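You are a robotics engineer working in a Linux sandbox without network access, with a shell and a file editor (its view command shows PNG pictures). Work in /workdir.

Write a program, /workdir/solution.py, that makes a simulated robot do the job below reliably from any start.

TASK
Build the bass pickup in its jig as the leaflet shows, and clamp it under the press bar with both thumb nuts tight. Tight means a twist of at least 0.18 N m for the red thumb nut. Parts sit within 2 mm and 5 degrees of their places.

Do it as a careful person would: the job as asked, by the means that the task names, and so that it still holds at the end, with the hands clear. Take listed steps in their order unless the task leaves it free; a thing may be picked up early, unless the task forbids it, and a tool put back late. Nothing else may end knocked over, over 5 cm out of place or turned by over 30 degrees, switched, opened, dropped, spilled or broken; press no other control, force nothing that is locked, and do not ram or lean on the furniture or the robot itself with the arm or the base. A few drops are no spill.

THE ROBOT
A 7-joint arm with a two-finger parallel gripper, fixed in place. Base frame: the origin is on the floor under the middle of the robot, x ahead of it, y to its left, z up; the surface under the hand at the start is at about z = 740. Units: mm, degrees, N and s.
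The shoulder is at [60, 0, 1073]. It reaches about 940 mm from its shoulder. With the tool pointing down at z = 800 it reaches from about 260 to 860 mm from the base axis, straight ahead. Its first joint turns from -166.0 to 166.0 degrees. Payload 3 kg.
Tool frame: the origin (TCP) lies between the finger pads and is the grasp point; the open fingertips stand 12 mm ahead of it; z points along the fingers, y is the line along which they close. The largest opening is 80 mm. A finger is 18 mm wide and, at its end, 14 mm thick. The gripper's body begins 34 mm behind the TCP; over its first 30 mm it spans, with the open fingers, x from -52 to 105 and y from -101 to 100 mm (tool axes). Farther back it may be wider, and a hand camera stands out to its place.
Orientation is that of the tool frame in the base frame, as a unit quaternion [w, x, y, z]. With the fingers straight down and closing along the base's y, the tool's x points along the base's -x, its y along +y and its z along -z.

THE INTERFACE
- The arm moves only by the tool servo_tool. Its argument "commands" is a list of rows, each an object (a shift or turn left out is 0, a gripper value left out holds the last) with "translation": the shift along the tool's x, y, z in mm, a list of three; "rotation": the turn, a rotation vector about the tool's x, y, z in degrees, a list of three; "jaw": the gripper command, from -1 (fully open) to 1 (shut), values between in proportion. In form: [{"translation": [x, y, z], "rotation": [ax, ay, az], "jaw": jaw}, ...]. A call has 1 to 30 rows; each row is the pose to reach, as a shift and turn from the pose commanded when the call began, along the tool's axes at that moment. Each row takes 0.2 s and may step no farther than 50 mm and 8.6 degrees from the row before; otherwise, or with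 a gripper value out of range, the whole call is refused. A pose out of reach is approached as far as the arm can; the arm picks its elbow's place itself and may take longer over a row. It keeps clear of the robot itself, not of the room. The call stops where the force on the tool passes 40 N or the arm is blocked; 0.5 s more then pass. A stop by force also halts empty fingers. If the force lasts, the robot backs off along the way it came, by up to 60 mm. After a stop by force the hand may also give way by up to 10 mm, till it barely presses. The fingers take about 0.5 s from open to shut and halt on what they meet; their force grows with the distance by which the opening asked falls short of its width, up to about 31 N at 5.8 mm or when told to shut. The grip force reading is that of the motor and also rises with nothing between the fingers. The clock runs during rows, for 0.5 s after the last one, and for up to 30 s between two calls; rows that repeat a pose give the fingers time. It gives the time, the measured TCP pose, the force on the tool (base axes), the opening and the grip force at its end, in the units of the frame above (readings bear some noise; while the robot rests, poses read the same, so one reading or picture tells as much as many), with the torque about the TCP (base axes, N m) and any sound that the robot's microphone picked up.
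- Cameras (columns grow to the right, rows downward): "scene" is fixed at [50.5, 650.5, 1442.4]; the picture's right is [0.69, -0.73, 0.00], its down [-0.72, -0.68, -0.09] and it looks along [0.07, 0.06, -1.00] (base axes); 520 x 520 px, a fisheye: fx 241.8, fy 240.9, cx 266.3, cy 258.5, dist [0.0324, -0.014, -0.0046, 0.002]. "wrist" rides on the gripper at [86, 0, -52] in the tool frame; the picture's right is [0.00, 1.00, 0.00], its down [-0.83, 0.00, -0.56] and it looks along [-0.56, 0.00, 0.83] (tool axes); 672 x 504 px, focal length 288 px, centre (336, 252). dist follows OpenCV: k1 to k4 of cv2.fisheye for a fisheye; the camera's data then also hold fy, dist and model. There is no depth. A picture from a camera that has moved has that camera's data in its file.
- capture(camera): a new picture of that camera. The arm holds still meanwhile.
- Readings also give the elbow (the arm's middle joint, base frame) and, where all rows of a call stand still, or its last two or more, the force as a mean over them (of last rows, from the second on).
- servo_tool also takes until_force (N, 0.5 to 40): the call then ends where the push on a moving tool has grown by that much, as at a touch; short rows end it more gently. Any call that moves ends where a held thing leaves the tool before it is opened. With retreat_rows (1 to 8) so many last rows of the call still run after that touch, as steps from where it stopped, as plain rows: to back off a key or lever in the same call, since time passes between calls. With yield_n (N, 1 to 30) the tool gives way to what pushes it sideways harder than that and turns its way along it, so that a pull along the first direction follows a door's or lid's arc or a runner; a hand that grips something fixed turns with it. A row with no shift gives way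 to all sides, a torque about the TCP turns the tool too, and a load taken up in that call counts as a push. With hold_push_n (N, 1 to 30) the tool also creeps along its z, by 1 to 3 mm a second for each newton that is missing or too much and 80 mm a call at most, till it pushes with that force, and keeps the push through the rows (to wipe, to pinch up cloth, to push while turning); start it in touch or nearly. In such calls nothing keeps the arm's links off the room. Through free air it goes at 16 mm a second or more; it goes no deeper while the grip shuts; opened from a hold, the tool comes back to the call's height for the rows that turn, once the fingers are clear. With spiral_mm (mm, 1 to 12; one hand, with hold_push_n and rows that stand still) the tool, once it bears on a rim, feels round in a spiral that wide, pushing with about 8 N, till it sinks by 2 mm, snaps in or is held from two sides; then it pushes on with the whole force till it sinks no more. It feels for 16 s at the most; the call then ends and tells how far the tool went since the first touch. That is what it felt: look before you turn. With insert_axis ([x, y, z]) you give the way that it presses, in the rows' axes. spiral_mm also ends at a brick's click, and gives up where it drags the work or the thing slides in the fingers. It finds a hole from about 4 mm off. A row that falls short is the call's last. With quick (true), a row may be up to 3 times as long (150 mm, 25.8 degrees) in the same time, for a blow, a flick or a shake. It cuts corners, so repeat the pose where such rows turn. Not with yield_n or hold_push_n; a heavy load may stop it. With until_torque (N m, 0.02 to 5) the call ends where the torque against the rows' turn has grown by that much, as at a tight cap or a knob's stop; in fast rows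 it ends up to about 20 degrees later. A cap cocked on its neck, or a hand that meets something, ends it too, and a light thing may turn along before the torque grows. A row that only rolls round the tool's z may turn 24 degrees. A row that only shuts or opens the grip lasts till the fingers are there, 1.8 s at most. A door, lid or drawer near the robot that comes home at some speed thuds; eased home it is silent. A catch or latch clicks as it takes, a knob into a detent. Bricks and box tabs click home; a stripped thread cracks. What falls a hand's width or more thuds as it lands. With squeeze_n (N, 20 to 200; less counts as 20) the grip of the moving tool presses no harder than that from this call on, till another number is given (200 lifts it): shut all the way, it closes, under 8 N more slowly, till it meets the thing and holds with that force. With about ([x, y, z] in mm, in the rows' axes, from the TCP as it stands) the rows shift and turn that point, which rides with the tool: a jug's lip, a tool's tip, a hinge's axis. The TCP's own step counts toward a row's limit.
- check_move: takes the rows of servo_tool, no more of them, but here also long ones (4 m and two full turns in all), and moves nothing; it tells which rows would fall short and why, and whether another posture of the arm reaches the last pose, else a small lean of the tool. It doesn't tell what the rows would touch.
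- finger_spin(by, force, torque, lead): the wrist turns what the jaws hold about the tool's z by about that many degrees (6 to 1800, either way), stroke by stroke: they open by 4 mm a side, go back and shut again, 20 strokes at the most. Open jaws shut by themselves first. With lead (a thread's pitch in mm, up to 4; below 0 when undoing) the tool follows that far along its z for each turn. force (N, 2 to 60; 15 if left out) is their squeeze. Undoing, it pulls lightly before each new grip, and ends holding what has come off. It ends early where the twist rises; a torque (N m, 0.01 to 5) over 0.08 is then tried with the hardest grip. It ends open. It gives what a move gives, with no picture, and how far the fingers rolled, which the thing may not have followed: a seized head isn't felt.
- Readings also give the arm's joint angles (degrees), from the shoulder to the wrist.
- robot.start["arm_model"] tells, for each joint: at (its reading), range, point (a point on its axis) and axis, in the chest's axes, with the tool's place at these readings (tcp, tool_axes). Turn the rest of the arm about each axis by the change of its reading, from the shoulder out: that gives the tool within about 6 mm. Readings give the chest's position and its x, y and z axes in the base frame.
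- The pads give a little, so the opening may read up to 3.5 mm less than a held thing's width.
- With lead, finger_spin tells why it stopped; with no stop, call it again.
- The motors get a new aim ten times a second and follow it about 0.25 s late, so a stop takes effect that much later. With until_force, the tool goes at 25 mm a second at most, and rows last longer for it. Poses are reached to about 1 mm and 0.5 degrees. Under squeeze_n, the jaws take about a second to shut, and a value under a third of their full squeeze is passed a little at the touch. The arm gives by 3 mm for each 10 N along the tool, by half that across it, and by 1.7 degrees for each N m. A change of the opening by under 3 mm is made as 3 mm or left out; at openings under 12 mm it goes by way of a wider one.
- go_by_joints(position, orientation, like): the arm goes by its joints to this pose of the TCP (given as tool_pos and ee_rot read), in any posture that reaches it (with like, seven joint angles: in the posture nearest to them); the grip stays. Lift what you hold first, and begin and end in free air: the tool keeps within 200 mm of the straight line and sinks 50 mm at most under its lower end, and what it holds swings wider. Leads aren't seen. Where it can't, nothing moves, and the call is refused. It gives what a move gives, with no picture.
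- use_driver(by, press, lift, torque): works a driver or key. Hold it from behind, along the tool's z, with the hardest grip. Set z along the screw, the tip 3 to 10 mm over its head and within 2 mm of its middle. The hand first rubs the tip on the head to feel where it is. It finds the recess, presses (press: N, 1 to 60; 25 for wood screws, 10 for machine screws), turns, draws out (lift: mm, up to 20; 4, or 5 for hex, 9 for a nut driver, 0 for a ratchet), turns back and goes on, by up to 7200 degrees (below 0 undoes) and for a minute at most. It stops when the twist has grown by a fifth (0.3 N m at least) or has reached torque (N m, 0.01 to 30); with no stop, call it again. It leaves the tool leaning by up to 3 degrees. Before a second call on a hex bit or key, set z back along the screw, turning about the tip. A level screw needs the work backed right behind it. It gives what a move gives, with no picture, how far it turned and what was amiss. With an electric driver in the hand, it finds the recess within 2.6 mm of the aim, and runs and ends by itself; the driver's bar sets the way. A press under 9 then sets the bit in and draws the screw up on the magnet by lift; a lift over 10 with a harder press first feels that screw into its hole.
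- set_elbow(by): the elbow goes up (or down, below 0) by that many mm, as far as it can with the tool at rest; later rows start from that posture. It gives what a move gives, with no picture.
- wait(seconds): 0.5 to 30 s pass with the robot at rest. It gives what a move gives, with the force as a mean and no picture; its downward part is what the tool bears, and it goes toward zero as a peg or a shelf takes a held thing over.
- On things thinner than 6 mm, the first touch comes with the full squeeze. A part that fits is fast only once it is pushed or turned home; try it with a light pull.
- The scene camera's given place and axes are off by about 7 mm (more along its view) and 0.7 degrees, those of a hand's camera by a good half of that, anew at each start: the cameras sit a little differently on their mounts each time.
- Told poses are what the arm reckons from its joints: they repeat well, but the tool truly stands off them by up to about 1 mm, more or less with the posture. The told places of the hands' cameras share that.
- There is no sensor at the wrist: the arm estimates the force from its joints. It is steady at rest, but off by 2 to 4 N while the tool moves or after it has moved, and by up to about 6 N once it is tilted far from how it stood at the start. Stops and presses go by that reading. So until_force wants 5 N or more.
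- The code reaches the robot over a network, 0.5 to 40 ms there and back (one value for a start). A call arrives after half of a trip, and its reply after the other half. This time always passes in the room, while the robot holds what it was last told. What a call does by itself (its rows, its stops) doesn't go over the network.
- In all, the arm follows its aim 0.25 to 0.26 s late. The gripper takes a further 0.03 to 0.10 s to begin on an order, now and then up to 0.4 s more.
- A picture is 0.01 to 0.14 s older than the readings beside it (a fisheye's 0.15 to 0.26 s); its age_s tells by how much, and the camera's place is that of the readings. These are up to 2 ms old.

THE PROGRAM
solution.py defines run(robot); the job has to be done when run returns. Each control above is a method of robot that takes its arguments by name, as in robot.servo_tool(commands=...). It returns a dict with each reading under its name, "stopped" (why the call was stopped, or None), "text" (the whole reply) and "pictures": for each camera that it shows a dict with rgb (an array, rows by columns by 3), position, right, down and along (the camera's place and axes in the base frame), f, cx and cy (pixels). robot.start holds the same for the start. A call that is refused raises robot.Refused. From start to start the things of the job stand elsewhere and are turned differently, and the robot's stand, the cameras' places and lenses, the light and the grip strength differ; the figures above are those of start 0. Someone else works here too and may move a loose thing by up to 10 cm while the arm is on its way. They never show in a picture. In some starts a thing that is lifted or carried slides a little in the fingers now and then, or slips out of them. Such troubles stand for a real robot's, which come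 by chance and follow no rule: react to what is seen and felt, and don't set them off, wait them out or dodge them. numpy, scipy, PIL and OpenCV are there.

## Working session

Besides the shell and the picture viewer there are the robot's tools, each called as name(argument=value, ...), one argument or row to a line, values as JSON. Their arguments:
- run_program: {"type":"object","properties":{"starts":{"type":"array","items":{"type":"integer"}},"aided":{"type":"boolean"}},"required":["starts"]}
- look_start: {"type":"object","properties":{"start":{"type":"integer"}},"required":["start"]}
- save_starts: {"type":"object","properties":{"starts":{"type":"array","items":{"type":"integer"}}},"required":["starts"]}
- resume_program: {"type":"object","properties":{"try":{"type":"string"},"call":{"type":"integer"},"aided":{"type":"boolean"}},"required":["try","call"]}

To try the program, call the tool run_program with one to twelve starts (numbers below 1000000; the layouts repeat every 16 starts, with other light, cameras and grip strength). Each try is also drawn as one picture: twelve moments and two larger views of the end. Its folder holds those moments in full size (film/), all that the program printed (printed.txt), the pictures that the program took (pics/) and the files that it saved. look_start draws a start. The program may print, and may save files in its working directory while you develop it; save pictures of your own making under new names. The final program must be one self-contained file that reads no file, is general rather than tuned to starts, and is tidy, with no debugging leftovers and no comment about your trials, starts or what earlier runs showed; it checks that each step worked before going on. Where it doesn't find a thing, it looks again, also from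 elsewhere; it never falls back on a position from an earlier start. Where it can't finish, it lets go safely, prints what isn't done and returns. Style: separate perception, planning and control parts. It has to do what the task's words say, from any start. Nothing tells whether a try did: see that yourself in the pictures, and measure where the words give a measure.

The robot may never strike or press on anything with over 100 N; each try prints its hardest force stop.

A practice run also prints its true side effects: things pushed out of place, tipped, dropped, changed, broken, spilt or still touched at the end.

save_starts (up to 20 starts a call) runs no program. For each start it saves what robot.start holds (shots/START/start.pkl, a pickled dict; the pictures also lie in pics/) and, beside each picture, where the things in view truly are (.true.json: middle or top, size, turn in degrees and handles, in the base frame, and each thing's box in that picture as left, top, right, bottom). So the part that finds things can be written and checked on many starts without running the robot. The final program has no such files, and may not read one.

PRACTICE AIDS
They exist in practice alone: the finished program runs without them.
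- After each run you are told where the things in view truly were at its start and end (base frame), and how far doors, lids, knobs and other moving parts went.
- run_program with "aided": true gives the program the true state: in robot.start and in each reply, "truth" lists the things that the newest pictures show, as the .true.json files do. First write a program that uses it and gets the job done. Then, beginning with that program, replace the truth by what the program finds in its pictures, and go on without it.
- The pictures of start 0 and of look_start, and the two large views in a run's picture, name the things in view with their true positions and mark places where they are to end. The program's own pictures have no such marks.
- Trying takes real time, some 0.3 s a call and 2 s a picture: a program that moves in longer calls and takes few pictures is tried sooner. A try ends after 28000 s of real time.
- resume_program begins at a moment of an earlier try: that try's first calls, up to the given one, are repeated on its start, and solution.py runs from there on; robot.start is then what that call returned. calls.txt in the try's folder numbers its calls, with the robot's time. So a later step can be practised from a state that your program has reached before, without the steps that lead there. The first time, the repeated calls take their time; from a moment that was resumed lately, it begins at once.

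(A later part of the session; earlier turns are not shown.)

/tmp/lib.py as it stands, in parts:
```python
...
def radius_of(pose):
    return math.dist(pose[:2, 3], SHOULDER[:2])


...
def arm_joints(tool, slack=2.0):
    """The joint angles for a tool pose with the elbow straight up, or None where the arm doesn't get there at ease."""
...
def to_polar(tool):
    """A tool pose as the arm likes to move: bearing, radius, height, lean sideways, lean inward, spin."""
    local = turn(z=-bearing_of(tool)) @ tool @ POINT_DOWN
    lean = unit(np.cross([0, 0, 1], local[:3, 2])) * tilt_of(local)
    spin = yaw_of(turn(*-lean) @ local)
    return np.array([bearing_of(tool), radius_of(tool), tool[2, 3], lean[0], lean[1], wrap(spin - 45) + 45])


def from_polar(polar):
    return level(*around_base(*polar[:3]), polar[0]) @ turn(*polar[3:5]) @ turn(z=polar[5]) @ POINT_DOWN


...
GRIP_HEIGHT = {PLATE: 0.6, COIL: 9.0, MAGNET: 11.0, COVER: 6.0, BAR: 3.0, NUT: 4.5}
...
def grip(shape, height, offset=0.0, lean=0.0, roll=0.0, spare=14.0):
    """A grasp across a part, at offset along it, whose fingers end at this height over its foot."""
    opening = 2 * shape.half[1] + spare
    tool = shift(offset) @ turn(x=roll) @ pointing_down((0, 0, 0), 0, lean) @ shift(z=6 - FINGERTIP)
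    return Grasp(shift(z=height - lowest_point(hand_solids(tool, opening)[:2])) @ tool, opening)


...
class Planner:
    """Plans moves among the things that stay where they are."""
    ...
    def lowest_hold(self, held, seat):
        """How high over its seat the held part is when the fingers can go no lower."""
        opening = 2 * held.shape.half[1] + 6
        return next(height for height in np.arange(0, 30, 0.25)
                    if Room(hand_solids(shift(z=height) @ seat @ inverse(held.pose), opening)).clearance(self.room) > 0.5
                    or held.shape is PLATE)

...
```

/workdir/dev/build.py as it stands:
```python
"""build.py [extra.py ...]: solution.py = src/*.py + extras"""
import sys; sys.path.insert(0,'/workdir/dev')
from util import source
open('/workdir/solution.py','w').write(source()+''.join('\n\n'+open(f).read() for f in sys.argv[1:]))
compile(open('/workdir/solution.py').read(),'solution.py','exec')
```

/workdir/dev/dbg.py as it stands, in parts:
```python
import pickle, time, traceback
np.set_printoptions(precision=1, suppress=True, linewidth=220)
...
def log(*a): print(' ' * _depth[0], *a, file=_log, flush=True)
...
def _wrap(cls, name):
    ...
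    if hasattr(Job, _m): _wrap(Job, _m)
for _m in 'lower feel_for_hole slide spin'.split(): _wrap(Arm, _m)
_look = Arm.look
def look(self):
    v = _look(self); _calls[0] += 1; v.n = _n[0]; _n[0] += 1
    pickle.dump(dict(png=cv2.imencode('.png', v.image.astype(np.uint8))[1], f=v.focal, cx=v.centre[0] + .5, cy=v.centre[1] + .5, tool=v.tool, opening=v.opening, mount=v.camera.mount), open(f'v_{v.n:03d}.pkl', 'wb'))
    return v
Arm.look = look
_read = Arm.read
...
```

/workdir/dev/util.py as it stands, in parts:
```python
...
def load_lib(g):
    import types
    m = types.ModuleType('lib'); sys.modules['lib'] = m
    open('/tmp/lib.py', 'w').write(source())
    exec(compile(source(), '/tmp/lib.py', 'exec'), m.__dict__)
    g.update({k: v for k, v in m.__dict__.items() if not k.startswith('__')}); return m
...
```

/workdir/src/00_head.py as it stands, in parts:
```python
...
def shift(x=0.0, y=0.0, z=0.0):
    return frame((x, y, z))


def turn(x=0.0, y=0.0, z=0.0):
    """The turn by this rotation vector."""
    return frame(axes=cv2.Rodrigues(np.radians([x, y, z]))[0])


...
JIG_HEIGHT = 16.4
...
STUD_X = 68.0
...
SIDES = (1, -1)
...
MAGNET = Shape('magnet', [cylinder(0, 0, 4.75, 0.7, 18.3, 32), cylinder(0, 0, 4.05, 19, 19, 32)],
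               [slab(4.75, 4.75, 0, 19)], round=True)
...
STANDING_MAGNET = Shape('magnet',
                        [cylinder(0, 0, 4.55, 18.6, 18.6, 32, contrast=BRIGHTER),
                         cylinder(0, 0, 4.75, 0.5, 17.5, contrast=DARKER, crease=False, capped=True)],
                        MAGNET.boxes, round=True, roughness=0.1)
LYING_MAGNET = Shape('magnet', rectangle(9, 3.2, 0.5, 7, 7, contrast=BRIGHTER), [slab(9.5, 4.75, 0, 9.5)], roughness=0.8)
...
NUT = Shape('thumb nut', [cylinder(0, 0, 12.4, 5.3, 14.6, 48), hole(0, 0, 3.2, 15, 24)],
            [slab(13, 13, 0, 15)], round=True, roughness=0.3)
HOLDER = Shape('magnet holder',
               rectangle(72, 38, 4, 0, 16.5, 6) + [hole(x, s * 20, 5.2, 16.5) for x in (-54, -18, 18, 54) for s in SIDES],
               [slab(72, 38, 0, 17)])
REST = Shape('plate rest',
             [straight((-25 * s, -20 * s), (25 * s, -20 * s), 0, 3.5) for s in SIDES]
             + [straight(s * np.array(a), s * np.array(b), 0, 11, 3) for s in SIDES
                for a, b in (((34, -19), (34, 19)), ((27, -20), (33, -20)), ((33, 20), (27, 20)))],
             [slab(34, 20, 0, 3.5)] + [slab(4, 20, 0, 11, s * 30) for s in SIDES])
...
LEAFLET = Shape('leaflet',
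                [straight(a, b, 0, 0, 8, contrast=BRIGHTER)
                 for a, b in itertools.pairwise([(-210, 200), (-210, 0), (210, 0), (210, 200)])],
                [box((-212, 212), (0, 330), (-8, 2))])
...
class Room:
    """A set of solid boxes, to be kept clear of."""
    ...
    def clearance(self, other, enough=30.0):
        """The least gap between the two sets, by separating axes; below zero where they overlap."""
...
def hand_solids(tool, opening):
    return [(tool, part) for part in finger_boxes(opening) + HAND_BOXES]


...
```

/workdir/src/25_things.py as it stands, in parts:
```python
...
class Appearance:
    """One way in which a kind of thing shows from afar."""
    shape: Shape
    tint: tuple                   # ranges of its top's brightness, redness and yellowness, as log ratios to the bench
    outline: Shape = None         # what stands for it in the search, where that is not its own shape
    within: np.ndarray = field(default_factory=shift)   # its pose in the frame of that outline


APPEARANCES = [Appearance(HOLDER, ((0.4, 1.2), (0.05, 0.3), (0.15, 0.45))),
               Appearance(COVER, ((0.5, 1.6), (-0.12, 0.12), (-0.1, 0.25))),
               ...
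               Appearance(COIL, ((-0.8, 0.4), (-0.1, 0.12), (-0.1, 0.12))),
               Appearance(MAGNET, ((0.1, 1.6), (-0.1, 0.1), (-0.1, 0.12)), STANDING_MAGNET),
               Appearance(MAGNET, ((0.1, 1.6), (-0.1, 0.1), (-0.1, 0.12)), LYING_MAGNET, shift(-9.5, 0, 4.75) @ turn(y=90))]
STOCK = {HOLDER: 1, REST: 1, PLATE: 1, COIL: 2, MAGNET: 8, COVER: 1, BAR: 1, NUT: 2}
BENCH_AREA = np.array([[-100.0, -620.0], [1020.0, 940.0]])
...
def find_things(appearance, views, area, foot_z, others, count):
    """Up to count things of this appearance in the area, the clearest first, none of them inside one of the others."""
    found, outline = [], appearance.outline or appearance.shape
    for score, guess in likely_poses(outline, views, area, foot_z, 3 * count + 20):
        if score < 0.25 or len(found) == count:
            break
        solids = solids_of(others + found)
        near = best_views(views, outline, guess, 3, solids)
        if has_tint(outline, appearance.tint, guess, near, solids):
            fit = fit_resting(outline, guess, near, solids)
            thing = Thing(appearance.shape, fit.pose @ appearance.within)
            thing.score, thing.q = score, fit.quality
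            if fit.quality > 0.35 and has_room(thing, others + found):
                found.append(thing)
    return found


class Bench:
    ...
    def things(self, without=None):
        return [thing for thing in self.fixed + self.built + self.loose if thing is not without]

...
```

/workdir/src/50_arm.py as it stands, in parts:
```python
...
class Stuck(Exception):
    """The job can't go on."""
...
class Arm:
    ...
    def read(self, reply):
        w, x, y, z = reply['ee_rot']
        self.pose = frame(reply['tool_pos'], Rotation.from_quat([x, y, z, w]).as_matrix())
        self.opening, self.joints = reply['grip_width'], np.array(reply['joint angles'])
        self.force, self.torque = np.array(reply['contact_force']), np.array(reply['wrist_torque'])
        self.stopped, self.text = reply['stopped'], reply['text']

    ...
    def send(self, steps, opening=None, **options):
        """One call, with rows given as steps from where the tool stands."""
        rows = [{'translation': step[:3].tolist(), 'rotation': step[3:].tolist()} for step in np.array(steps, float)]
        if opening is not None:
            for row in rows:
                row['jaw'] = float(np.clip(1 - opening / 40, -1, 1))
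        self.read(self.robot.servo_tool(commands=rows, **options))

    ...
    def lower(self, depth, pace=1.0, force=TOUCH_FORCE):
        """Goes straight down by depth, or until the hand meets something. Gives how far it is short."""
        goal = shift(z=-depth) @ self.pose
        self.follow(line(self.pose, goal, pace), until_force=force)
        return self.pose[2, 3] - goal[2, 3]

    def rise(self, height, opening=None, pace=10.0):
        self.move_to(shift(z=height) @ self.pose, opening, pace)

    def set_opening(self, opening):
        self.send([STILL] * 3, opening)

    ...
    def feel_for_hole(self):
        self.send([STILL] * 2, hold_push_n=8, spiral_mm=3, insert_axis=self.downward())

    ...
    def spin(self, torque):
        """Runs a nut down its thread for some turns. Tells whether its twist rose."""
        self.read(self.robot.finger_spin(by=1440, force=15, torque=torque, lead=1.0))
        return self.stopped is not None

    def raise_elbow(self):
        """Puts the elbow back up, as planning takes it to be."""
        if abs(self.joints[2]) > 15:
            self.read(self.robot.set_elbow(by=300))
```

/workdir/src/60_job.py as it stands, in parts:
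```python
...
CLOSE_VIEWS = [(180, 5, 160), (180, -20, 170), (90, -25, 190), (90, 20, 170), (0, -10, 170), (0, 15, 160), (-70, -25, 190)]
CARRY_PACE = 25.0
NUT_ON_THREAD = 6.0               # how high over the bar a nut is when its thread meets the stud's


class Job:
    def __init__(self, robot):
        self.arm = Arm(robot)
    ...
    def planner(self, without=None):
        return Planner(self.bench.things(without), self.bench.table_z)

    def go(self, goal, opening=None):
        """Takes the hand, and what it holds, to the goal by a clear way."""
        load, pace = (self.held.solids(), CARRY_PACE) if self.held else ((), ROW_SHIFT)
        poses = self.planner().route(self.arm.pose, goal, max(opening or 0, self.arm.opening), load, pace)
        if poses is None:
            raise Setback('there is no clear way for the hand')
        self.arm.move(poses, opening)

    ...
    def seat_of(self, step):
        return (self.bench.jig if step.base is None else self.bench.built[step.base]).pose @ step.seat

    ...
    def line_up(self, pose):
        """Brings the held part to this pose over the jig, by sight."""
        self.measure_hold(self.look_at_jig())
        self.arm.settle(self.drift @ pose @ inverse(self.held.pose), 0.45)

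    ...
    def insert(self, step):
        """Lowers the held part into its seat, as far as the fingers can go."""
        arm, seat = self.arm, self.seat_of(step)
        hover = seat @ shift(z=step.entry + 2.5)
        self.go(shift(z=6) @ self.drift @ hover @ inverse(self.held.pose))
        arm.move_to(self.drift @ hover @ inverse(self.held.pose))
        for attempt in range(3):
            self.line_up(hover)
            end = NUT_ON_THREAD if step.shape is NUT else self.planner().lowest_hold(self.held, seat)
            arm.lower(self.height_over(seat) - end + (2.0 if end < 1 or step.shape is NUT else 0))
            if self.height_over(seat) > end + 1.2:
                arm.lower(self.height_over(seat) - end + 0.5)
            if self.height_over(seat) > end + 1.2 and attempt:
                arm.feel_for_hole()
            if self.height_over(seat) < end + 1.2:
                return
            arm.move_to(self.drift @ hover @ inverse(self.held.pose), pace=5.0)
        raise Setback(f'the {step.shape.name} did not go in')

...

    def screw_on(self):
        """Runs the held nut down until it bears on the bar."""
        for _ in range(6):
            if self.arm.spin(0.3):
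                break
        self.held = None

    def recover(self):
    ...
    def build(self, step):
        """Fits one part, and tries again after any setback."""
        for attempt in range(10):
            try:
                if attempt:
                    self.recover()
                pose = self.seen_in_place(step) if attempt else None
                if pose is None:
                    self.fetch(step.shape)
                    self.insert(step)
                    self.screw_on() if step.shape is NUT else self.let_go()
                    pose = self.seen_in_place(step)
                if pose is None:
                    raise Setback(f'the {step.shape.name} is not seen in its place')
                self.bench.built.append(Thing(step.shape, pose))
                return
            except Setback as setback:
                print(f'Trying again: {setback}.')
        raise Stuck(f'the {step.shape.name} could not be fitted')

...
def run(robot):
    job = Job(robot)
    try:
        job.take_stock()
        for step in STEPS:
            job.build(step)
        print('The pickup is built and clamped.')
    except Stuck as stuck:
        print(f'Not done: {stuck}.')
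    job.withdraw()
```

```bash
cd /workdir && cat dev/x3.py dev/x4.py dev/x5.py dev/xlib.py; for r in 009 010 011; do echo == $r; cut -c1-330 runs/${r}_start8/printed.txt | tail -42; done
```

```text
def say(arm, tag, start): print(tag, step_between(start, arm.pose)[:3], arm.opening, arm.force, arm.joints[6], [l for l in arm.text.split('\n') if l.split(':')[0] in ('time_s', 'wrist_torque') or l.split(':')[0] not in ('tool_pos','ee_rot','contact_force','mean force','grip_width','gripper_force','joint angles','elbow','chest position','chest axes','stops so far', "joints allow a turn about the tool's z of")])
def run(robot):
    arm = Arm(robot); start = arm.pose
    say(arm, 'start', start)
    arm.send([np.zeros(6)] * 3, hold_push_n=6); say(arm, 'push', start)
    room = 100 - arm.joints[6]
    for k in range(3):
        arm.send([np.r_[0, 0, 0, 0, 0, a] for a in np.linspace(0, room / 3, 6)[1:]], hold_push_n=6); say(arm, 'turn', start)
    keep(arm.look(), 'a')
    arm.send([np.r_[0, 0, -z, 0, 0, 0] for z in (1, 2, 3, 4)], until_force=5); say(arm, 'pull', start)
    keep(arm.look(), 'b')
    arm.send([np.zeros(6)] * 3, hold_push_n=3); say(arm, 'push', start)
    for k in range(5):
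        arm.read(arm.robot.finger_spin(by=1440, force=15, torque=0.3, lead=1.0)); say(arm, 'spin', start)
        keep(arm.look(), f't{k}')
def say(arm, tag, start): print(tag, step_between(start, arm.pose)[:3], arm.opening, arm.force, arm.joints[6], [l for l in arm.text.split('\n') if l.split(':')[0] in ('time_s', 'wrist_torque') or l.split(':')[0] not in ('tool_pos','ee_rot','contact_force','mean force','grip_width','gripper_force','joint angles','elbow','chest position','chest axes','stops so far', "joints allow a turn about the tool's z of")])

def run(robot):
    arm = Arm(robot); start = arm.pose
    print(start[:3, 3])
    r = robot.finger_spin(by=1440, force=15, torque=0.3, lead=1.0); arm.read(r); say(arm, 'spin', start); print({k: v for k, v in r.items() if k not in ('text',)})
    r = robot.finger_spin(by=90, force=15, torque=0.3, lead=1.0); arm.read(r); say(arm, 'again', start)
    arm.send([np.zeros(6)] * 3, 0); say(arm, 'shut', start)
    arm.send([np.r_[0, 0, 0, 0, 0, a] for a in np.arange(1, 21) * 1.0], until_torque=0.3); say(arm, 'twist', start); print(step_between(start, arm.pose))
    arm.send([np.zeros(6)] * 3, 45)
    goal = pointing_down((644.0, 418.6, 755.6 + 40.1 + 16.4), 30)
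    fly(arm, shift(z=20) @ goal); arm.follow(line(arm.pose, goal, 5), until_force=6); settle(arm, goal); start = arm.pose
    keep(arm.look(), 'a')
    for k in range(5):
        arm.read(arm.robot.finger_spin(by=1440, force=15, torque=0.3, lead=1.0)); say(arm, 'spin', start)
        keep(arm.look(), f't{k}')
def nut(arm):
    r = arm.robot.capture(camera='wrist')
    t = [t for t in r['truth'] if 'nut' in t['name']]
    t = min(t, key=lambda t: math.dist(t['centre'][:2], arm.pose[:2, 3]))
    return t
def run(robot):
    arm = Arm(robot); p = arm.pose[:3, 3].copy()
    print(nut(arm))
    def raw(rows, **kw):
        r = robot.servo_tool(commands=rows, **kw); arm.read(r); return r
    for stroke in range(2):
        goal = pointing_down(p, 200)
        arm.follow(sweep(to_polar(arm.pose), to_polar(goal)) + [goal], 40); settle(arm, goal)
        arm.send([np.zeros(6)] * 3, 0)
        out = []
        for k in range(28):
            r = raw([{'rotation': [0, 0, a]} for a in (3, 6, 9, 9, 9)])
            out.append('%.0f/%.2f/%.0f' % (arm.joints[6], r['wrist_torque'][2], nut(arm)['yaw']))
            extra = [l for l in arm.text.split('\n') if 'sound' in l or 'stopped' in l or 'heard' in l]
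            if extra: out.append(str(extra))
        print(' '.join(out), arm.opening, r['gripper_force'], nut(arm)['foot_top_z'])
        arm.send([np.zeros(6)] * 3, 40)
import pickle
np.set_printoptions(precision=2, suppress=True, linewidth=200)
def keep(view, name, **extra):
    pickle.dump(dict(rgb=view.image.astype(np.uint8), f=view.focal, cx=view.centre[0]+.5, cy=view.centre[1]+.5, tool=view.tool, opening=view.opening, mount=view.camera.mount, **extra), open(f'v_{name}.pkl', 'wb'))
    return view
def fly(arm, goal, opening=None, z=860, pace=40):
    a, b = to_polar(arm.pose), to_polar(goal)
    up, over = a.copy(), b.copy(); up[2] = max(a[2], z); over[2] = max(b[2], z)
    path = sweep(a, up, pace) + sweep(up, over, pace) + sweep(over, b, pace)
    arm.follow(path + [goal], opening)
    if arm.stopped: print('FLY STOP', arm.stopped)
def settle(arm, goal, tol=0.3, tries=4):
    for k in range(tries):
        e = step_between(arm.pose, goal)
        if np.linalg.norm(e[:3]) < tol and np.linalg.norm(e[3:]) < 0.3: break
        arm.follow(line(arm.pose, goal, 20) + [goal])
    return k
def cal(arm, jig):
    b = bearing_of(jig); views = []
    for k, (yaw, lean, away) in enumerate([(-70, -25, 190), (0, 15, 160), (0, -10, 170), (90, 20, 170), (90, -25, 190), (180, -20, 170), (180, 5, 160)]):
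        pose = looking_at(jig[:3, 3], b + yaw, lean, away)
        if arm_joints(pose) is None: print('skip', yaw, lean); continue
        fly(arm, pose, 80, z=840); views.append(keep(arm.look(), f'cal{k}'))
    jig = calibrate(arm.camera, views, jig)
    print('mount', arm.camera.mount[:3, 3], 'jig', jig[:3, 3], yaw_of(jig))
    return jig
def good_yaw(position, yaw, period=180):
    b = bearing_of(frame(position))
    return b + 45 + wrap(yaw - b - 45, period)
== 009
start [0. 0. 0.] 24.8 [ 2.1 -1.2  1.1] -41.2 ['time_s: 431.6', 'wrist_torque: [0.08, 0.39, 0.08]', "stopped in row 8: the force on the tool changed by as much as was asked; the commanded pose now lies on the row's line, as far along as the tool got"]
push [-0.1 -0.2  0. ] 24.8 [ 0.87 -2.14  5.11] -41.2 ['time_s: 432.7', 'wrist_torque: [0.02, 0.42, 0.07]']
turn [ 0.19 -0.4   0.1 ] 24.8 [ 1.  -1.8  5. ] 1.1 ['time_s: 434.2', 'wrist_torque: [-0.18, 0.02, 0.2]']
turn [ 0.29 -0.5   0.1 ] 24.8 [-1.6 -1.8  8.6] 43.1 ['time_s: 435.8', 'wrist_torque: [-0.01, 0.18, 0.2]']
turn [ 0.29 -0.4   0.1 ] 24.8 [ 2.1 -2.2  6. ] 85.5 ['time_s: 437.3', 'wrist_torque: [-0.08, 0.13, 0.02]']
pull [ 0.5  -0.11 -0.4 ] 24.8 [ 1.  -0.5 -0.5] 85.3 ['time_s: 438.7', 'wrist_torque: [-0.01, 0.22, 0.01]']
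push [ 0.2 -0.2  0.1] 24.8 [-0.45 -2.03  2.86] 85.3 ['time_s: 439.9', 'wrist_torque: [0.0, 0.11, -0.02]']
spin [ 1.5   0.28 -0.51] 39.2 [ 1.27  1.37 -0.09] 111.5 ['time_s: 499.8', 'wrist_torque: [-0.09, 0.38, 0.11]', 'fingers rolled: 930.0', 'strokes: 6']
spin [ 0.5  -0.11  0.2 ] 39.6 [-0.41  0.08 -1.26] 111.7 ['time_s: 561.9', 'wrist_torque: [-0.21, 0.18, -0.09]', 'fingers rolled: 900.0', 'strokes: 6']
spin [ 1.   -0.11  0.3 ] 38.8 [-0.27 -0.87 -0.34] 112.1 ['time_s: 623.0', 'wrist_torque: [0.01, 0.07, 0.19]', 'fingers rolled: 900.0', 'strokes: 6']
spin [ 1.3  -0.02  0.29] 38.8 [0.71 0.88 0.5 ] 112.7 ['time_s: 684.1', 'wrist_torque: [-0.17, 0.29, 0.1]', 'fingers rolled: 900.0', 'strokes: 6']
spin [1.21 0.58 0.8 ] 38.8 [ 0.77  0.54 -0.88] 113.2 ['time_s: 745.2', 'wrist_torque: [0.0, 0.02, 0.2]', 'fingers rolled: 900.0', 'strokes: 6']
== 010
[644.  282.5 810.6]
spin [0.97 0.27 1.32] 38.8 [-0.49 -1.1   0.99] -34.0 ['time_s: 1072.8', 'wrist_torque: [-0.03, -0.03, 0.07]', 'fingers rolled: 544.0', 'strokes: 6', 'stopped: the twist at the wrist rose to the torque asked for']
{'stopped': 'the twist at the wrist rose to the torque asked for', 'time_s': 1072.8, 'tool_pos': [644.5, 283.4, 809.3], 'ee_rot': [-0.001, -0.557, 0.83, 0.015], 'contact_force': [-0.6, -1.1, 1.0], 'mean force': [-0.49, -1.1, 0.99], 'wrist_torque': [-0.03, -0.03, 0.07], 'grip_width': 38.8, 'gripper_force': 0.1, 'joint angles': [1
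again [0.55 0.69 1.71] 39.2 [1.54 1.55 0.87] -3.0 ['time_s: 1086.9', 'wrist_torque: [-0.2, 0.32, -0.06]', 'fingers rolled: 36.0', 'strokes: 2', 'stopped: the twist at the wrist rose to the torque asked for']
shut [0.65 0.67 1.71] 24.6 [1.85 1.65 0.98] -3.0 ['time_s: 1088.2', 'wrist_torque: [-0.44, 0.31, -0.15]']
twist [0.63 0.57 1.61] 24.6 [ 1.4  1.  -0.6] -2.4 ['time_s: 1089.2', 'wrist_torque: [-0.23, 0.34, -0.3]', 'stopped in row 3: the torque grew by the amount asked; the commanded pose is now the measured one']
[   0.63    0.57    1.61    0.52    0.36 -136.37]
spin [0.8 0.8 3.7] 39.4 [ 0.45 -0.03 -0.72] 108.9 ['time_s: 1161.1', 'wrist_torque: [-0.02, 0.09, 0.13]', 'fingers rolled: 1010.0', 'strokes: 7']
spin [ 0.85 -0.1   6.8 ] 40.2 [ 0.76 -0.78 -0.2 ] 109.0 ['time_s: 1222.4', 'wrist_torque: [-0.14, 0.1, 0.06]', 'fingers rolled: 900.0', 'strokes: 6']
spin [ 0.57 -0.03  7.1 ] 39.8 [ 0.83  0.01 -1.35] 35.6 ['time_s: 1259.3', 'wrist_torque: [-0.08, 0.03, 0.18]', 'fingers rolled: 319.0', 'strokes: 4', 'stopped: the twist at the wrist rose to the torque asked for']
spin [ 0.14 -0.28  7.2 ] 38.8 [ 0.78 -0.82  0.45] 40.4 ['time_s: 1271.8', 'wrist_torque: [-0.01, 0.12, 0.18]', 'fingers rolled: 2.0', 'strokes: 2', 'stopped: the twist at the wrist rose to the torque asked for']
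spin [ 1.53 -0.28  7.5 ] 39.0 [ 0.57 -0.4   0.06] -33.2 ['time_s: 1320.1', 'wrist_torque: [0.0, 0.25, 0.16]', 'fingers rolled: 331.0', 'strokes: 5', 'stopped: the twist at the wrist rose to the torque asked for']
== 011
{'name': 'red thumb nut', 'centre': [645.0, 418.0, 799.0], 'size': [26.0, 26.0, 15.0], 'yaw': 94.0, 'tilt': 0, 'foot_top_z': [791.0, 806.0]}
-137/-0.03/85 -129/0.19/76 -121/0.15/67 -112/-0.01/58 -104/0.01/49 -96/0.02/40 -87/-0.03/31 -79/0.07/22 -71/0.10/13 -63/0.10/4 -55/0.15/-5 -46/0.06/-14 -38/0.08/-23 -30/0.18/-32 -22/0.16/-41 -14/0.14/-50 -6/0.02/-59 2/0.15/-68 10/0.18/-77 19/0.13/-86 26/0.20/-95 34/0.10/-104 43/0.09/-113 51/-0.03/-122 59/0.15/-131 67/0.13/-140 7
-137/0.33/-165 -129/0.29/-166 -121/0.21/-171 -112/0.37/-178 -104/0.55/174 -95/0.40/173 -87/0.25/173 -79/0.28/173 -71/0.51/172 -62/0.36/171 -54/0.04/171 -46/0.44/171 -38/0.47/170 -29/0.14/170 -22/0.17/169 -14/0.20/169 -6/0.31/168 3/0.01/168 10/0.58/168 19/0.31/167 27/0.12/167 35/0.36/166 43/0.58/166 51/0.33/165 60/0.05/165 67/0.4
```

```bash
cd /workdir && cat runs/011_start8/printed.txt; cat dev/x2.py; tail -30 dev/x1.py; cut -c1-260 runs/008_start8/printed.txt | tail -30; tail -5 runs/010_start8/calls.txt
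```

```text
{'name': 'red thumb nut', 'centre': [645.0, 418.0, 799.0], 'size': [26.0, 26.0, 15.0], 'yaw': 94.0, 'tilt': 0, 'foot_top_z': [791.0, 806.0]}
-137/-0.03/85 -129/0.19/76 -121/0.15/67 -112/-0.01/58 -104/0.01/49 -96/0.02/40 -87/-0.03/31 -79/0.07/22 -71/0.10/13 -63/0.10/4 -55/0.15/-5 -46/0.06/-14 -38/0.08/-23 -30/0.18/-32 -22/0.16/-41 -14/0.14/-50 -6/0.02/-59 2/0.15/-68 10/0.18/-77 19/0.13/-86 26/0.20/-95 34/0.10/-104 43/0.09/-113 51/-0.03/-122 59/0.15/-131 67/0.13/-140 75/0.14/-149 83/0.01/-157 24.4 43.5 [790.0, 805.0]
-137/0.33/-165 -129/0.29/-166 -121/0.21/-171 -112/0.37/-178 -104/0.55/174 -95/0.40/173 -87/0.25/173 -79/0.28/173 -71/0.51/172 -62/0.36/171 -54/0.04/171 -46/0.44/171 -38/0.47/170 -29/0.14/170 -22/0.17/169 -14/0.20/169 -6/0.31/168 3/0.01/168 10/0.58/168 19/0.31/167 27/0.12/167 35/0.36/166 43/0.58/166 51/0.33/165 60/0.05/165 67/0.43/165 75/0.32/164 84/0.12/164 24.8 43.0 [790.0, 805.0]

def run(robot):
    arm = Arm(robot)
    jig = cal(arm, level(645, 350, 756.4, 90)); z = jig[2, 3] - JIG_HEIGHT
    built = [Thing(COIL, jig @ shift(0, s * ROW_Y, 2.9)) for s in SIDES] + [Thing(PLATE, jig)]
    offs = [(1.2, 0), (0, 1.5), (-2, -1), (0, 0), (0, 0)]
    for k, (x, y) in enumerate([(678, -34), (603, -16), (511, 19), (725, 189), (498, 370)], 3):
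        hold = pick(arm, f'mag{k}', MAGNET, level(x, y, z), 11, 90, [0, 0, 0, 2.5, -1.5][k - 3])
        place(arm, f'mag{k}', MAGNET, hold, jig, shift(*BORES[k], 2.9), 16.9, 11, built, offs[k - 3])
    hold = pick(arm, 'cover', COVER, level(466, 564, z, 31), 6)
    place(arm, 'cover', COVER, hold, jig, shift(0, 0, 2.9), 21.9, 1.5, built)
    hold = pick(arm, 'bar', BAR, level(790, -79, z, 87), 3)
    place(arm, 'bar', BAR, hold, jig, shift(0, 0, 22.1), 45.2, 20.5, built)
    for k, (x, y) in enumerate([(584, 235), (475, 113)]):
        hold = pick(arm, f'nut{k}', NUT, level(x, y, z), 4.5, 30)
        place(arm, f'nut{k}', NUT, hold, jig, shift(SIDES[k] * STUD_X, 0, 34.1) @ turn(z=0), 45.2, 38, built)
        if np.hypot(*e[:2]) < 0.25 and (shape.round or abs(e[5]) < 0.2) or k == 4: break
        goal = j.pose @ hover @ inverse(h.pose) @ arm.pose
        arm.follow([goal, goal])
    way = (inverse(j.pose) @ h.pose)[2, 3] - stop
    start = arm.pose
    arm.follow(line(start, shift(z=-way) @ start, 1.0), until_force=6)
    print('   down', round(way, 2), step_between(start, arm.pose), 'stop', (arm.stopped or '')[:30], arm.force)
    keep(arm.look(), name + '_i')
    if shape is NUT: return
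    arm.send([np.zeros(6)] * 3, arm.opening + 8)
    keep(arm.look(), name + '_r')
    up = shift(z=60) @ arm.pose
    arm.follow(line(arm.pose, up, 10) + [up])
    arm.follow([up, up], 80)
    v = keep(arm.look(), name + '_s')
    f = fit_pose(shape, jig @ seat, [v], (1, 1, 1.5, 1, 1, 0 if shape.round else 1))
    print('   seated q %.2f' % f.quality, step_between(jig @ seat, f.pose))
    built.append(Thing(shape, jig @ seat))
def run(robot):
    arm = Arm(robot); arm.straighten_elbow()
    jig = cal(arm, level(645, 350, 756.4, 90)); built = []
    hold = pick(arm, 'plate', PLATE, level(492, 286, 740, 14), 0.9)
    place(arm, 'plate', PLATE, hold, jig, shift(), 2.25, -1.5, built)
    hold = pick(arm, 'coil0', COIL, level(744, 399, 740, 98), 8)
    place(arm, 'coil0', COIL, hold, jig, shift(0, ROW_Y, 2.9), 12, 1.5, built)
    hold = pick(arm, 'coil1', COIL, level(512, 464, 740, 152), 9.5)
    place(arm, 'coil1', COIL, hold, jig, shift(0, -ROW_Y, 2.9), 12, 6, built)
    for k, (x, y) in enumerate([(526, 135), (723, 251), (517, -49)]):
        hold = pick(arm, f'mag{k}', MAGNET, level(x, y, 740), 11, 90)
        place(arm, f'mag{k}', MAGNET, hold, jig, shift(*BORES[k], 2.9), 16.9, 11, built)
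cover q 0.85 0.12 a-guess [-1.3   0.39  0.19] b-a [ 0.09  1.23 -0.04 -0.   -0.   -0.26] settle 3 open 51.4 moved [-0.54 -1.47  0.01] F [ 2.54  0.16 19.11]
   in hand q 0.10 [ 0.42  0.74  0.03 -0.43  0.42 -0.04] hold [ 3.12  2.32 28.07] open 51.2
   hover 1 jq 0.99 hq 0.14 [-0.22  0.04 -0.01 -0.5   0.18  0.06]
   down 22.41 [ 0.51 -0.06 22.19  0.    0.    0.  ] stop  [-0.4 -0.2  0.5]
   seated q 0.33 [-0.69 -1.7   0.38  0.5  -0.17 -0.89]
bar q 0.92 0.88 a-guess [-0.14  1.51  0.09] b-a [-0.16  0.04 -0.09  0.   -0.   -0.13] settle 3 open 35.2 moved [-0.1   0.01 -0.1 ] F [0.55 0.71 0.22]
   in hand q 0.90 [ 0.04 -0.57  0.05  0.17 -0.24 -0.16] hold [ 0.23  0.   15.25] open 35.2
   hover 0 jq 0.00 hq 0.87 [-0.24  0.04  0.01  0.01 -0.13 -0.1 ]
   down 26.69 [-0.64 -0.24 15.79 -0.08 -0.08 -0.  ] stop stopped in row 20: the force o [-1.1  1.1  1.5]
   seated q 0.40 [ 1.06 -0.15  4.18 -0.06  0.92  0.54]
nut0 q 0.90 0.79 a-guess [-1.48  0.58 -0.02] b-a [ 0.41 -0.24  0.14  0.   -0.   -0.  ] settle 3 open 24.8 moved [0.09 0.05 0.  ] F [ 1.05 -1.    0.15]
   in hand q 0.81 [ 0.17  0.39 -0.02 -0.03  0.37 -0.  ] hold [-0.26 -0.04 16.29] open 24.8
   hover 1 jq 0.91 hq 0.83 [-0.25  0.03  0.28 -0.06 -0.08  0.27]
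   down 8.92 [ 0.02 -0.11  4.3   0.    0.    0.  ] stop stopped in row 8: the force on [ 2.1 -1.2  1.1]
   spin [  1.62  -0.03   4.49  -0.23   0.03 170.59] 40.0 None ['time_s: 494.8', 'grip_width: 40.0', 'gripper_force: 0.2', 'stops so far: 3, the hardest at 48 N', 'fingers rolled: 1070.0', 'strokes: 7']
   spin [  1.11  -0.22   3.4    0.01  -0.46 170.91] 39.8 None ['time_s: 556.0', 'grip_width: 39.8', 'gripper_force: 0.1', 'stops so far: 3, the hardest at 48 N', 'fingers rolled: 900.0', 'strokes: 6']
   spin [  0.42   0.59   3.3    0.    -0.7  171.81] 38.8 None ['time_s: 617.9', 'grip_width: 38.8', 'gripper_force: 0.1', 'stops so far: 3, the hardest at 48 N', 'fingers rolled: 900.0', 'strokes: 6']
   spin [  2.01  -0.13   3.09   0.    -0.71 172.7 ] 38.8 None ['time_s: 679.9', 'grip_width: 38.8', 'gripper_force: 0.1', 'stops so far: 3, the hardest at 48 N', 'fingers rolled: 900.0', 'strokes: 6']
   spin [  1.31  -0.42   3.39   0.37  -0.35 173.6 ] 38.8 None ['time_s: 741.3', 'grip_width: 38.8', 'gripper_force: 0.0', 'stops so far: 3, the hardest at 48 N', 'fingers rolled: 900.0', 'strokes: 6']
   seated q 0.41 [-0.53  0.02  0.55 -0.1  -0.09  0.  ]
nut1 q 0.93 0.84 a-guess [-0.52  0.1  -0.01] b-a [-0.28 -0.06 -0.02 -0.   -0.   -0.  ] settle 3 open 24.6 moved [-0.05  0.09  0.  ] F [-0.14  0.1  -0.19]
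   in hand q 0.82 [ 0.25  0.25 -0.03  0.    0.42  0.  ] hold [ 0.36 -0.02 16.54] open 24.6
   hover 1 jq 1.00 hq 0.84 [-0.36 -0.08 -0.14  0.01 -0.12  0.12]
   down 9.34 [ 0.14 -0.01  4.1   0.    0.    0.  ] stop stopped in row 9: the force on [ 0.8 -0.3  1.1]
   spin [   0.25    0.19    5.1     0.61   -0.52 -168.72] 39.0 None ['time_s: 829.7', 'grip_width: 39.0', 'gripper_force: 0.0', 'stops so far: 3, the hardest at 48 N', 'fingers rolled: 1090.0', 'strokes: 7']
   spin [   1.74   -0.13    4.48    0.97   -0.63 -167.98] 38.8 None ['time_s: 891.1', 'grip_width: 38.8', 'gripper_force: 0.0', 'stops so far: 3, the hardest at 48 N', 'fingers rolled: 900.0', 'strokes: 6']
   spin [   0.66   -0.52    6.69    0.61   -0.51 -167.41] 38.8 None ['time_s: 954.4', 'grip_width: 38.8', 'gripper_force: 0.1', 'stops so far: 3, the hardest at 48 N', 'fingers rolled: 900.0', 'strokes: 6']
   spin [   0.89   -0.22    9.19    0.85   -0.26 -166.43] 38.8 None ['time_s: 1016.9', 'grip_width: 38.8', 'gripper_force: 0.1', 'stops so far: 3, the hardest at 48 N', 'fingers rolled: 900.0', 'strokes: 6']
   spin [ 1.   -0.23 10.79 -0.33 -0.37 79.71] 39.2 None ['time_s: 1084.1', 'grip_width: 39.2', 'gripper_force: 0.1', 'stops so far: 3, the hardest at 48 N', 'fingers rolled: 599.0', 'strokes: 7']
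   seated q 0.89 [-0.12 -0.29  0.51  0.12  0.02 -0.  ]
444 1259.4 s capture
445 1271.8 s finger_spin
446 1271.8 s capture
447 1320.1 s finger_spin
448 1320.1 s capture
```

```bash
cd /workdir && python3 - <<'EOF'
import re
def sub(path, old, new):
    s = open(path).read(); assert s.count(old) == 1, (path, old, s.count(old)); open(path, 'w').write(s.replace(old, new))

sub('src/25_things.py', """    within: np.ndarray = field(default_factory=shift)   # its pose in the frame of that outline
""", """    within: np.ndarray = field(default_factory=shift)   # its pose in the frame of that outline
    least_score: float = 0.25
""")
sub('src/25_things.py', """               Appearance(MAGNET, ((0.1, 1.6), (-0.1, 0.1), (-0.1, 0.12)), STANDING_MAGNET),
               Appearance(MAGNET, ((0.1, 1.6), (-0.1, 0.1), (-0.1, 0.12)), LYING_MAGNET, shift(-9.5, 0, 4.75) @ turn(y=90))]
""", """               Appearance(MAGNET, STEEL, LYING_MAGNET, shift(-9.5, 0, 4.75) @ turn(y=90), least_score=0.5),
               Appearance(MAGNET, STEEL, STANDING_MAGNET)]
""")
sub('src/25_things.py', "APPEARANCES = [", "STEEL = ((0.1, 1.6), (-0.1, 0.1), (-0.1, 0.12))\nAPPEARANCES = [")
sub('src/25_things.py', "if score < 0.25 or len", "if score < appearance.least_score or len")
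sub('src/50_arm.py', "abs(self.joints[2]) > 15", "abs(self.joints[2]) > 22")
sub('src/50_arm.py', """    def raise_elbow(self):""", """    def twist(self, angle):
        \"\"\"Turns the hand clockwise by this angle. Gives the twist that it then reads.\"\"\"
        self.send([np.r_[0, 0, 0, 0, 0, angle * share] for share in (0.5, 1, 1)])
        return self.torque[2]

    def raise_elbow(self):""")

sub('src/60_job.py', """        for attempt in range(3):
            self.line_up(hover)
            end = NUT_ON_THREAD if step.shape is NUT else self.planner().lowest_hold(self.held, seat)
            arm.lower(self.height_over(seat) - end + (2.0 if end < 1 or step.shape is NUT else 0))
            if self.height_over(seat) > end + 1.2:
                arm.lower(self.height_over(seat) - end + 0.5)
            if self.height_over(seat) > end + 1.2 and attempt:
                arm.feel_for_hole()
""", """        for attempt, aside in enumerate(PROBES):
            self.line_up(hover @ shift(*aside))
            end = NUT_ON_THREAD if step.shape is NUT else self.planner().lowest_hold(self.held, seat)
            arm.lower(self.height_over(seat) - end + (2.0 if end < 1 or step.shape is NUT else 0))
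            if self.height_over(seat) > end + 1.2:
                arm.lower(self.height_over(seat) - end + 0.5)
            if self.height_over(seat) > end + 1.2 and attempt and step.shape is not MAGNET:
                arm.feel_for_hole()
""")
sub('src/60_job.py', "CARRY_PACE = 25.0\n", """CARRY_PACE = 25.0
# Where a part is offered to its seat, in turn, until it goes in.
PROBES = [(0, 0), (0, 0), (0.9, 0), (-0.9, 0), (0, 0.8), (0, -0.8), (1.7, 0), (-1.7, 0)]
TIGHT = 0.18                      # N m
TWIST_STEP = 8.0
""")
sub('src/60_job.py', """    def screw_on(self):
        \"\"\"Runs the held nut down until it bears on the bar.\"\"\"
        for _ in range(6):
            if self.arm.spin(0.3):
                break
        self.held = None
""", """    def screw_on(self, step):
        \"\"\"Runs the held nut down until it bears on the bar.\"\"\"
        for _ in range(8):
            if self.arm.spin(0.3) and self.height_over(self.seat_of(step)) < 1.5:
                break
        self.held = None

    def tighten(self, nut):
        \"\"\"Turns a nut with the hardest grip until its twist is well over what counts as tight.\"\"\"
        arm, grasp = self.arm, grip(NUT, GRIP_HEIGHT[NUT])
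        start = from_polar(np.r_[to_polar(self.drift @ nut.pose @ grasp.tool)[:3], 0, 0, 185])
        idle, best = [], 0.0
        for _ in range(4):
            self.go(shift(z=NUT.height) @ start, grasp.opening)
            arm.lower(NUT.height, 2.0)
            idle += [arm.twist(TWIST_STEP) for _ in range(8 if not idle else 3)]
            arm.set_opening(0)
            twists = []
            while to_polar(arm.pose)[5] > -80 and best < TIGHT + 0.1:
                twists.append(arm.twist(TWIST_STEP) - np.mean(idle))
                best = max(best, sum(twists[-4:]) / 4)
            log('idle', np.round(np.array(idle) * 100), 'twists', np.round(np.array(twists) * 100), 'best', round(best, 2), arm.opening, re.findall('gripper_force.*', arm.text))
            arm.set_opening(grasp.opening)
            arm.rise(NUT.height)
            if best >= TIGHT + 0.1:
                break
        if best < TIGHT:
            raise Stuck('a thumb nut does not get tight')
""")
sub('src/60_job.py', "self.screw_on() if", "self.screw_on(step) if")
sub('src/60_job.py', """            job.build(step)
""", """            job.build(step)
        for nut in job.bench.built[-2:]:
            job.tighten(nut)
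""")
sub('dev/dbg.py', "import pickle, time, traceback", "import pickle, re, time, traceback")
sub('dev/dbg.py', "for _m in 'lower feel_for_hole slide spin'.split(): _wrap(Arm, _m)", """for _m in 'lower feel_for_hole slide spin'.split(): _wrap(Arm, _m)
_height_over = Job.height_over
def height_over(self, seat):
    h = _height_over(self, seat)
    if traceback.extract_stack(limit=2)[0].name == 'screw_on': log('height', round(h, 1))
    return h
Job.height_over = height_over""")
EOF
cat > dev/t16.py <<'EOF'
import sys; sys.path.insert(0,'dev')
from util import *; m=load_lib(globals()); import inv
for s in range(16):
    ts=inv.things(s); jig=ts[0].pose; tz=jig[2,3]-JIG_HEIGHT
    P=Planner([t for t in ts if t.shape in (LEAFLET,HOLDER,REST)],tz); out=[]
    for side in SIDES:
        tool=jig@shift(side*STUD_X,0,34.1)@grip(NUT,4.5).tool
        L=[(Room(hand_solids(from_polar(np.r_[to_polar(tool)[:3],0,0,a]),40)).clearance(P.room,99),arm_joints(from_polar(np.r_[to_polar(tool)[:3],0,0,a])) is not None) for a in range(-90,191,10)]
        out.append((round(min(l[0] for l in L)),all(l[1] for l in L),round(radius_of(tool))))
    print(s,out)
EOF
python3 dev/t16.py; python3 dev/build.py dev/dbg.py
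```

```text
0 [(61, True, 691), (49, True, 629)]
1 [(61, True, 644), (49, True, 600)]
2 [(66, True, 643), (50, True, 599)]
3 [(61, True, 691), (49, True, 629)]
4 [(61, True, 760), (50, True, 695)]
5 [(61, True, 703), (50, True, 714)]
6 [(62, True, 760), (50, True, 695)]
7 [(61, True, 733), (50, True, 706)]
8 [(61, True, 718), (50, True, 649)]
9 [(74, True, 691), (50, True, 630)]
10 [(63, True, 609), (49, True, 586)]
11 [(61, True, 643), (49, True, 599)]
12 [(85, True, 643), (49, True, 600)]
13 [(61, True, 751), (50, True, 674)]
14 [(90, True, 710), (49, True, 702)]
15 [(61, True, 643), (49, True, 600)]
```

run_program(
  starts=[17,18,19,20],
)

```text
start 17: the program ran to its end; ended at 1213 s after 624 calls; force stops 0; side effects: none; picture: runs/013_start17/film.png
truly, at the start (base frame, mm): brass baseplate middle [714.0, 432.0, 746.0], turned 144.0 degrees; wound coil middle [458.0, 174.0, 747.0], turned -67.0 degrees; wound coil middle [720.0, 230.0, 747.0], turned 94.0 degrees; rod magnet middle [435.0, 77.0, 749.0], turned -83.0 degrees; rod magnet middle [633.0, -180.0, 749.0], turned -119.0 degrees; rod magnet middle [586.0, -137.0, 749.0], turned -7.0 degrees; rod magnet middle [696.0, -257.0, 749.0], turned 19.0 degrees; rod magnet middle [697.0, -87.0, 749.0], turned 35.0 degrees; rod magnet middle [743.0, -68.0, 749.0], turned 117.0 degrees; rod magnet middle [436.0, -197.0, 749.0], turned -33.0 degrees; pickup cover shell middle [572.0, 530.0, 748.0], turned -131.0 degrees; press bar middle [852.0, -151.0, 746.0], turned -160.0 degrees; red thumb nut middle [494.0, -9.0, 747.0], turned -170.0 degrees; red thumb nut middle [554.0, 188.0, 747.0], turned -84.0 degrees; magnet holder middle [610.0, -25.0, 748.0], turned -90.0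 degrees
truly, at the end (base frame, mm): brass baseplate middle [645.0, 200.0, 762.0], turned 90.0 degrees; pickup cover shell middle [646.0, 200.0, 767.0], turned -90.0 degrees; press bar middle [645.0, 200.0, 784.0], turned -90.0 degrees; red thumb nut middle [645.0, 132.0, 798.0], turned 170.0 degrees; red thumb nut middle [645.0, 268.0, 798.0], turned -47.0 degrees; magnet holder middle [610.0, -25.0, 748.0], turned -90.0 degrees; pickup leaflet middle [928.0, 252.0, 873.0], turned -89.0 degrees; plate rest middle [585.0, 400.0, 745.0], turned -90.0 degrees
The pickup is built and clamped.
real time 1321 s, 624 calls, 99 pictures

start 18: the program ran to its end; ended at 1430 s after 437 calls; force stops 0; side effects: none; picture: runs/013_start18/film.png
truly, at the start (base frame, mm): brass baseplate middle [583.0, 414.0, 753.0], turned 154.0 degrees; wound coil middle [734.0, 192.0, 747.0], turned -63.0 degrees; wound coil middle [531.0, 161.0, 747.0], turned 131.0 degrees; rod magnet middle [441.0, -26.0, 749.0], turned -19.0 degrees; rod magnet middle [682.0, 64.0, 749.0], turned -28.0 degrees; rod magnet middle [530.0, 259.0, 749.0], turned -159.0 degrees; rod magnet middle [748.0, 72.0, 749.0], turned 46.0 degrees; rod magnet middle [578.0, 280.0, 749.0], turned 143.0 degrees; rod magnet middle [383.0, 17.0, 749.0], turned -82.0 degrees; rod magnet middle [601.0, 85.0, 749.0], turned 20.0 degrees; rod magnet middle [493.0, -69.0, 749.0], turned 33.0 degrees; pickup cover shell middle [710.0, 498.0, 748.0], turned 109.0 degrees; press bar middle [891.0, -81.0, 746.0], turned -163.0 degrees; red thumb nut middle [619.0, -221.0, 747.0], turned -34.0 degrees; red thumb nut middle [704.0, -103.0, 747.0], turned 26.0 degrees; magnet holder middle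 [610.0, -25.0, 748.0], turned -90.0 degrees
truly, at the end (base frame, mm): brass baseplate middle [645.0, 200.0, 762.0], turned 90.0 degrees; pickup cover shell middle [645.0, 199.0, 767.0], turned 90.0 degrees; press bar middle [645.0, 200.0, 784.0], turned -90.0 degrees; red thumb nut middle [645.0, 132.0, 798.0], turned -12.0 degrees; red thumb nut middle [645.0, 268.0, 798.0], turned 43.0 degrees; pickup leaflet middle [898.0, 257.0, 873.0], turned -95.0 degrees; magnet holder middle [610.0, -25.0, 748.0], turned -90.0 degrees
Trying again: the coil is no longer where it was.
Trying again: the magnet is no longer where it was.
Trying again: there is no clear way for the hand.
Trying again: there is no clear way for the hand.
Trying again: there is no clear way for the hand.
Trying again: there is no clear way for the hand.
Trying again: there is no clear way for the hand.
Trying again: there is no clear way for the hand.
Trying again: there is no clear way for the hand.
Trying again: there is no clear way for the hand.
Trying again: there is no clear way for the hand.
Trying again: there is no clear way for the hand.
Not done: the thumb nut could not be fitted.
real time 1582 s, 437 calls, 124 pictures

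start 19: the program ran to its end; ended at 1220 s after 668 calls; force stops 0; side effects: none; picture: runs/013_start19/film.png
truly, at the start (base frame, mm): brass baseplate middle [457.0, 257.0, 746.0], turned -97.0 degrees; wound coil middle [712.0, 493.0, 747.0], turned -90.0 degrees; wound coil middle [444.0, 512.0, 747.0], turned -110.0 degrees; rod magnet middle [905.0, 88.0, 749.0], turned -153.0 degrees; rod magnet middle [751.0, 395.0, 749.0], turned 77.0 degrees; rod magnet middle [724.0, 293.0, 749.0], turned 79.0 degrees; rod magnet middle [492.0, 176.0, 749.0], turned -50.0 degrees; rod magnet middle [599.0, 189.0, 749.0], turned -31.0 degrees; rod magnet middle [788.0, 42.0, 749.0], turned -4.0 degrees; rod magnet middle [772.0, 282.0, 749.0], turned 111.0 degrees; rod magnet middle [592.0, 417.0, 749.0], turned 165.0 degrees; pickup cover shell middle [567.0, 636.0, 748.0], turned 155.0 degrees; press bar middle [718.0, 65.0, 746.0], turned -104.0 degrees; red thumb nut middle [648.0, -89.0, 747.0], turned 119.0 degrees; red thumb nut middle [475.0, 77.0, 747.0], turned 46.0 degrees; magnet holder middle [610.0, 75.0, 748.0], turned -90.0 degrees
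truly, at the end (base frame, mm): brass baseplate middle [645.0, 300.0, 762.0], turned -90.0 degrees; pickup cover shell middle [645.0, 300.0, 767.0], turned 88.0 degrees; press bar middle [645.0, 300.0, 784.0], turned -90.0 degrees; red thumb nut middle [645.0, 232.0, 798.0], turned 101.0 degrees; red thumb nut middle [645.0, 368.0, 798.0], turned 20.0 degrees; magnet holder middle [610.0, 75.0, 748.0], turned -90.0 degrees; pickup leaflet middle [910.0, 372.0, 873.0], turned -88.0 degrees; plate rest middle [585.0, 500.0, 745.0], turned -90.0 degrees
The pickup is built and clamped.
real time 1428 s, 668 calls, 108 pictures

start 20: the program ran to its end; ended at 865 s after 395 calls; force stops 0; side effects: none; picture: runs/013_start20/film.png
truly, at the start (base frame, mm): brass baseplate middle [498.0, 496.0, 746.0], turned -141.0 degrees; wound coil middle [753.0, 505.0, 747.0], turned -37.0 degrees; wound coil middle [548.0, 358.0, 747.0], turned 40.0 degrees; rod magnet middle [784.0, 294.0, 749.0], turned 82.0 degrees; rod magnet middle [608.0, -11.0, 749.0], turned -98.0 degrees; rod magnet middle [728.0, 218.0, 749.0], turned 114.0 degrees; rod magnet middle [574.0, 162.0, 749.0], turned -127.0 degrees; rod magnet middle [804.0, 371.0, 749.0], turned 171.0 degrees; pickup cover shell middle [546.0, 683.0, 748.0], turned 172.0 degrees; press bar middle [780.0, 150.0, 746.0], turned -87.0 degrees; red thumb nut middle [510.0, 71.0, 747.0], turned -108.0 degrees
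truly, at the end (base frame, mm): brass baseplate middle [695.0, 350.0, 762.0], turned -90.0 degrees; pickup cover shell middle [695.0, 350.0, 767.0], turned 90.0 degrees; press bar middle [695.0, 351.0, 784.0], turned -90.0 degrees; red thumb nut middle [695.0, 418.0, 798.0], turned -120.0 degrees; red thumb nut middle [695.0, 282.0, 798.0], turned -78.0 degrees; magnet holder middle [660.0, 125.0, 748.0], turned -90.0 degrees; pickup leaflet middle [942.0, 400.0, 873.0], turned -85.0 degrees; plate rest middle [635.0, 550.0, 745.0], turned -90.0 degrees
The pickup is built and clamped.
real time 819 s, 395 calls, 113 pictures
```

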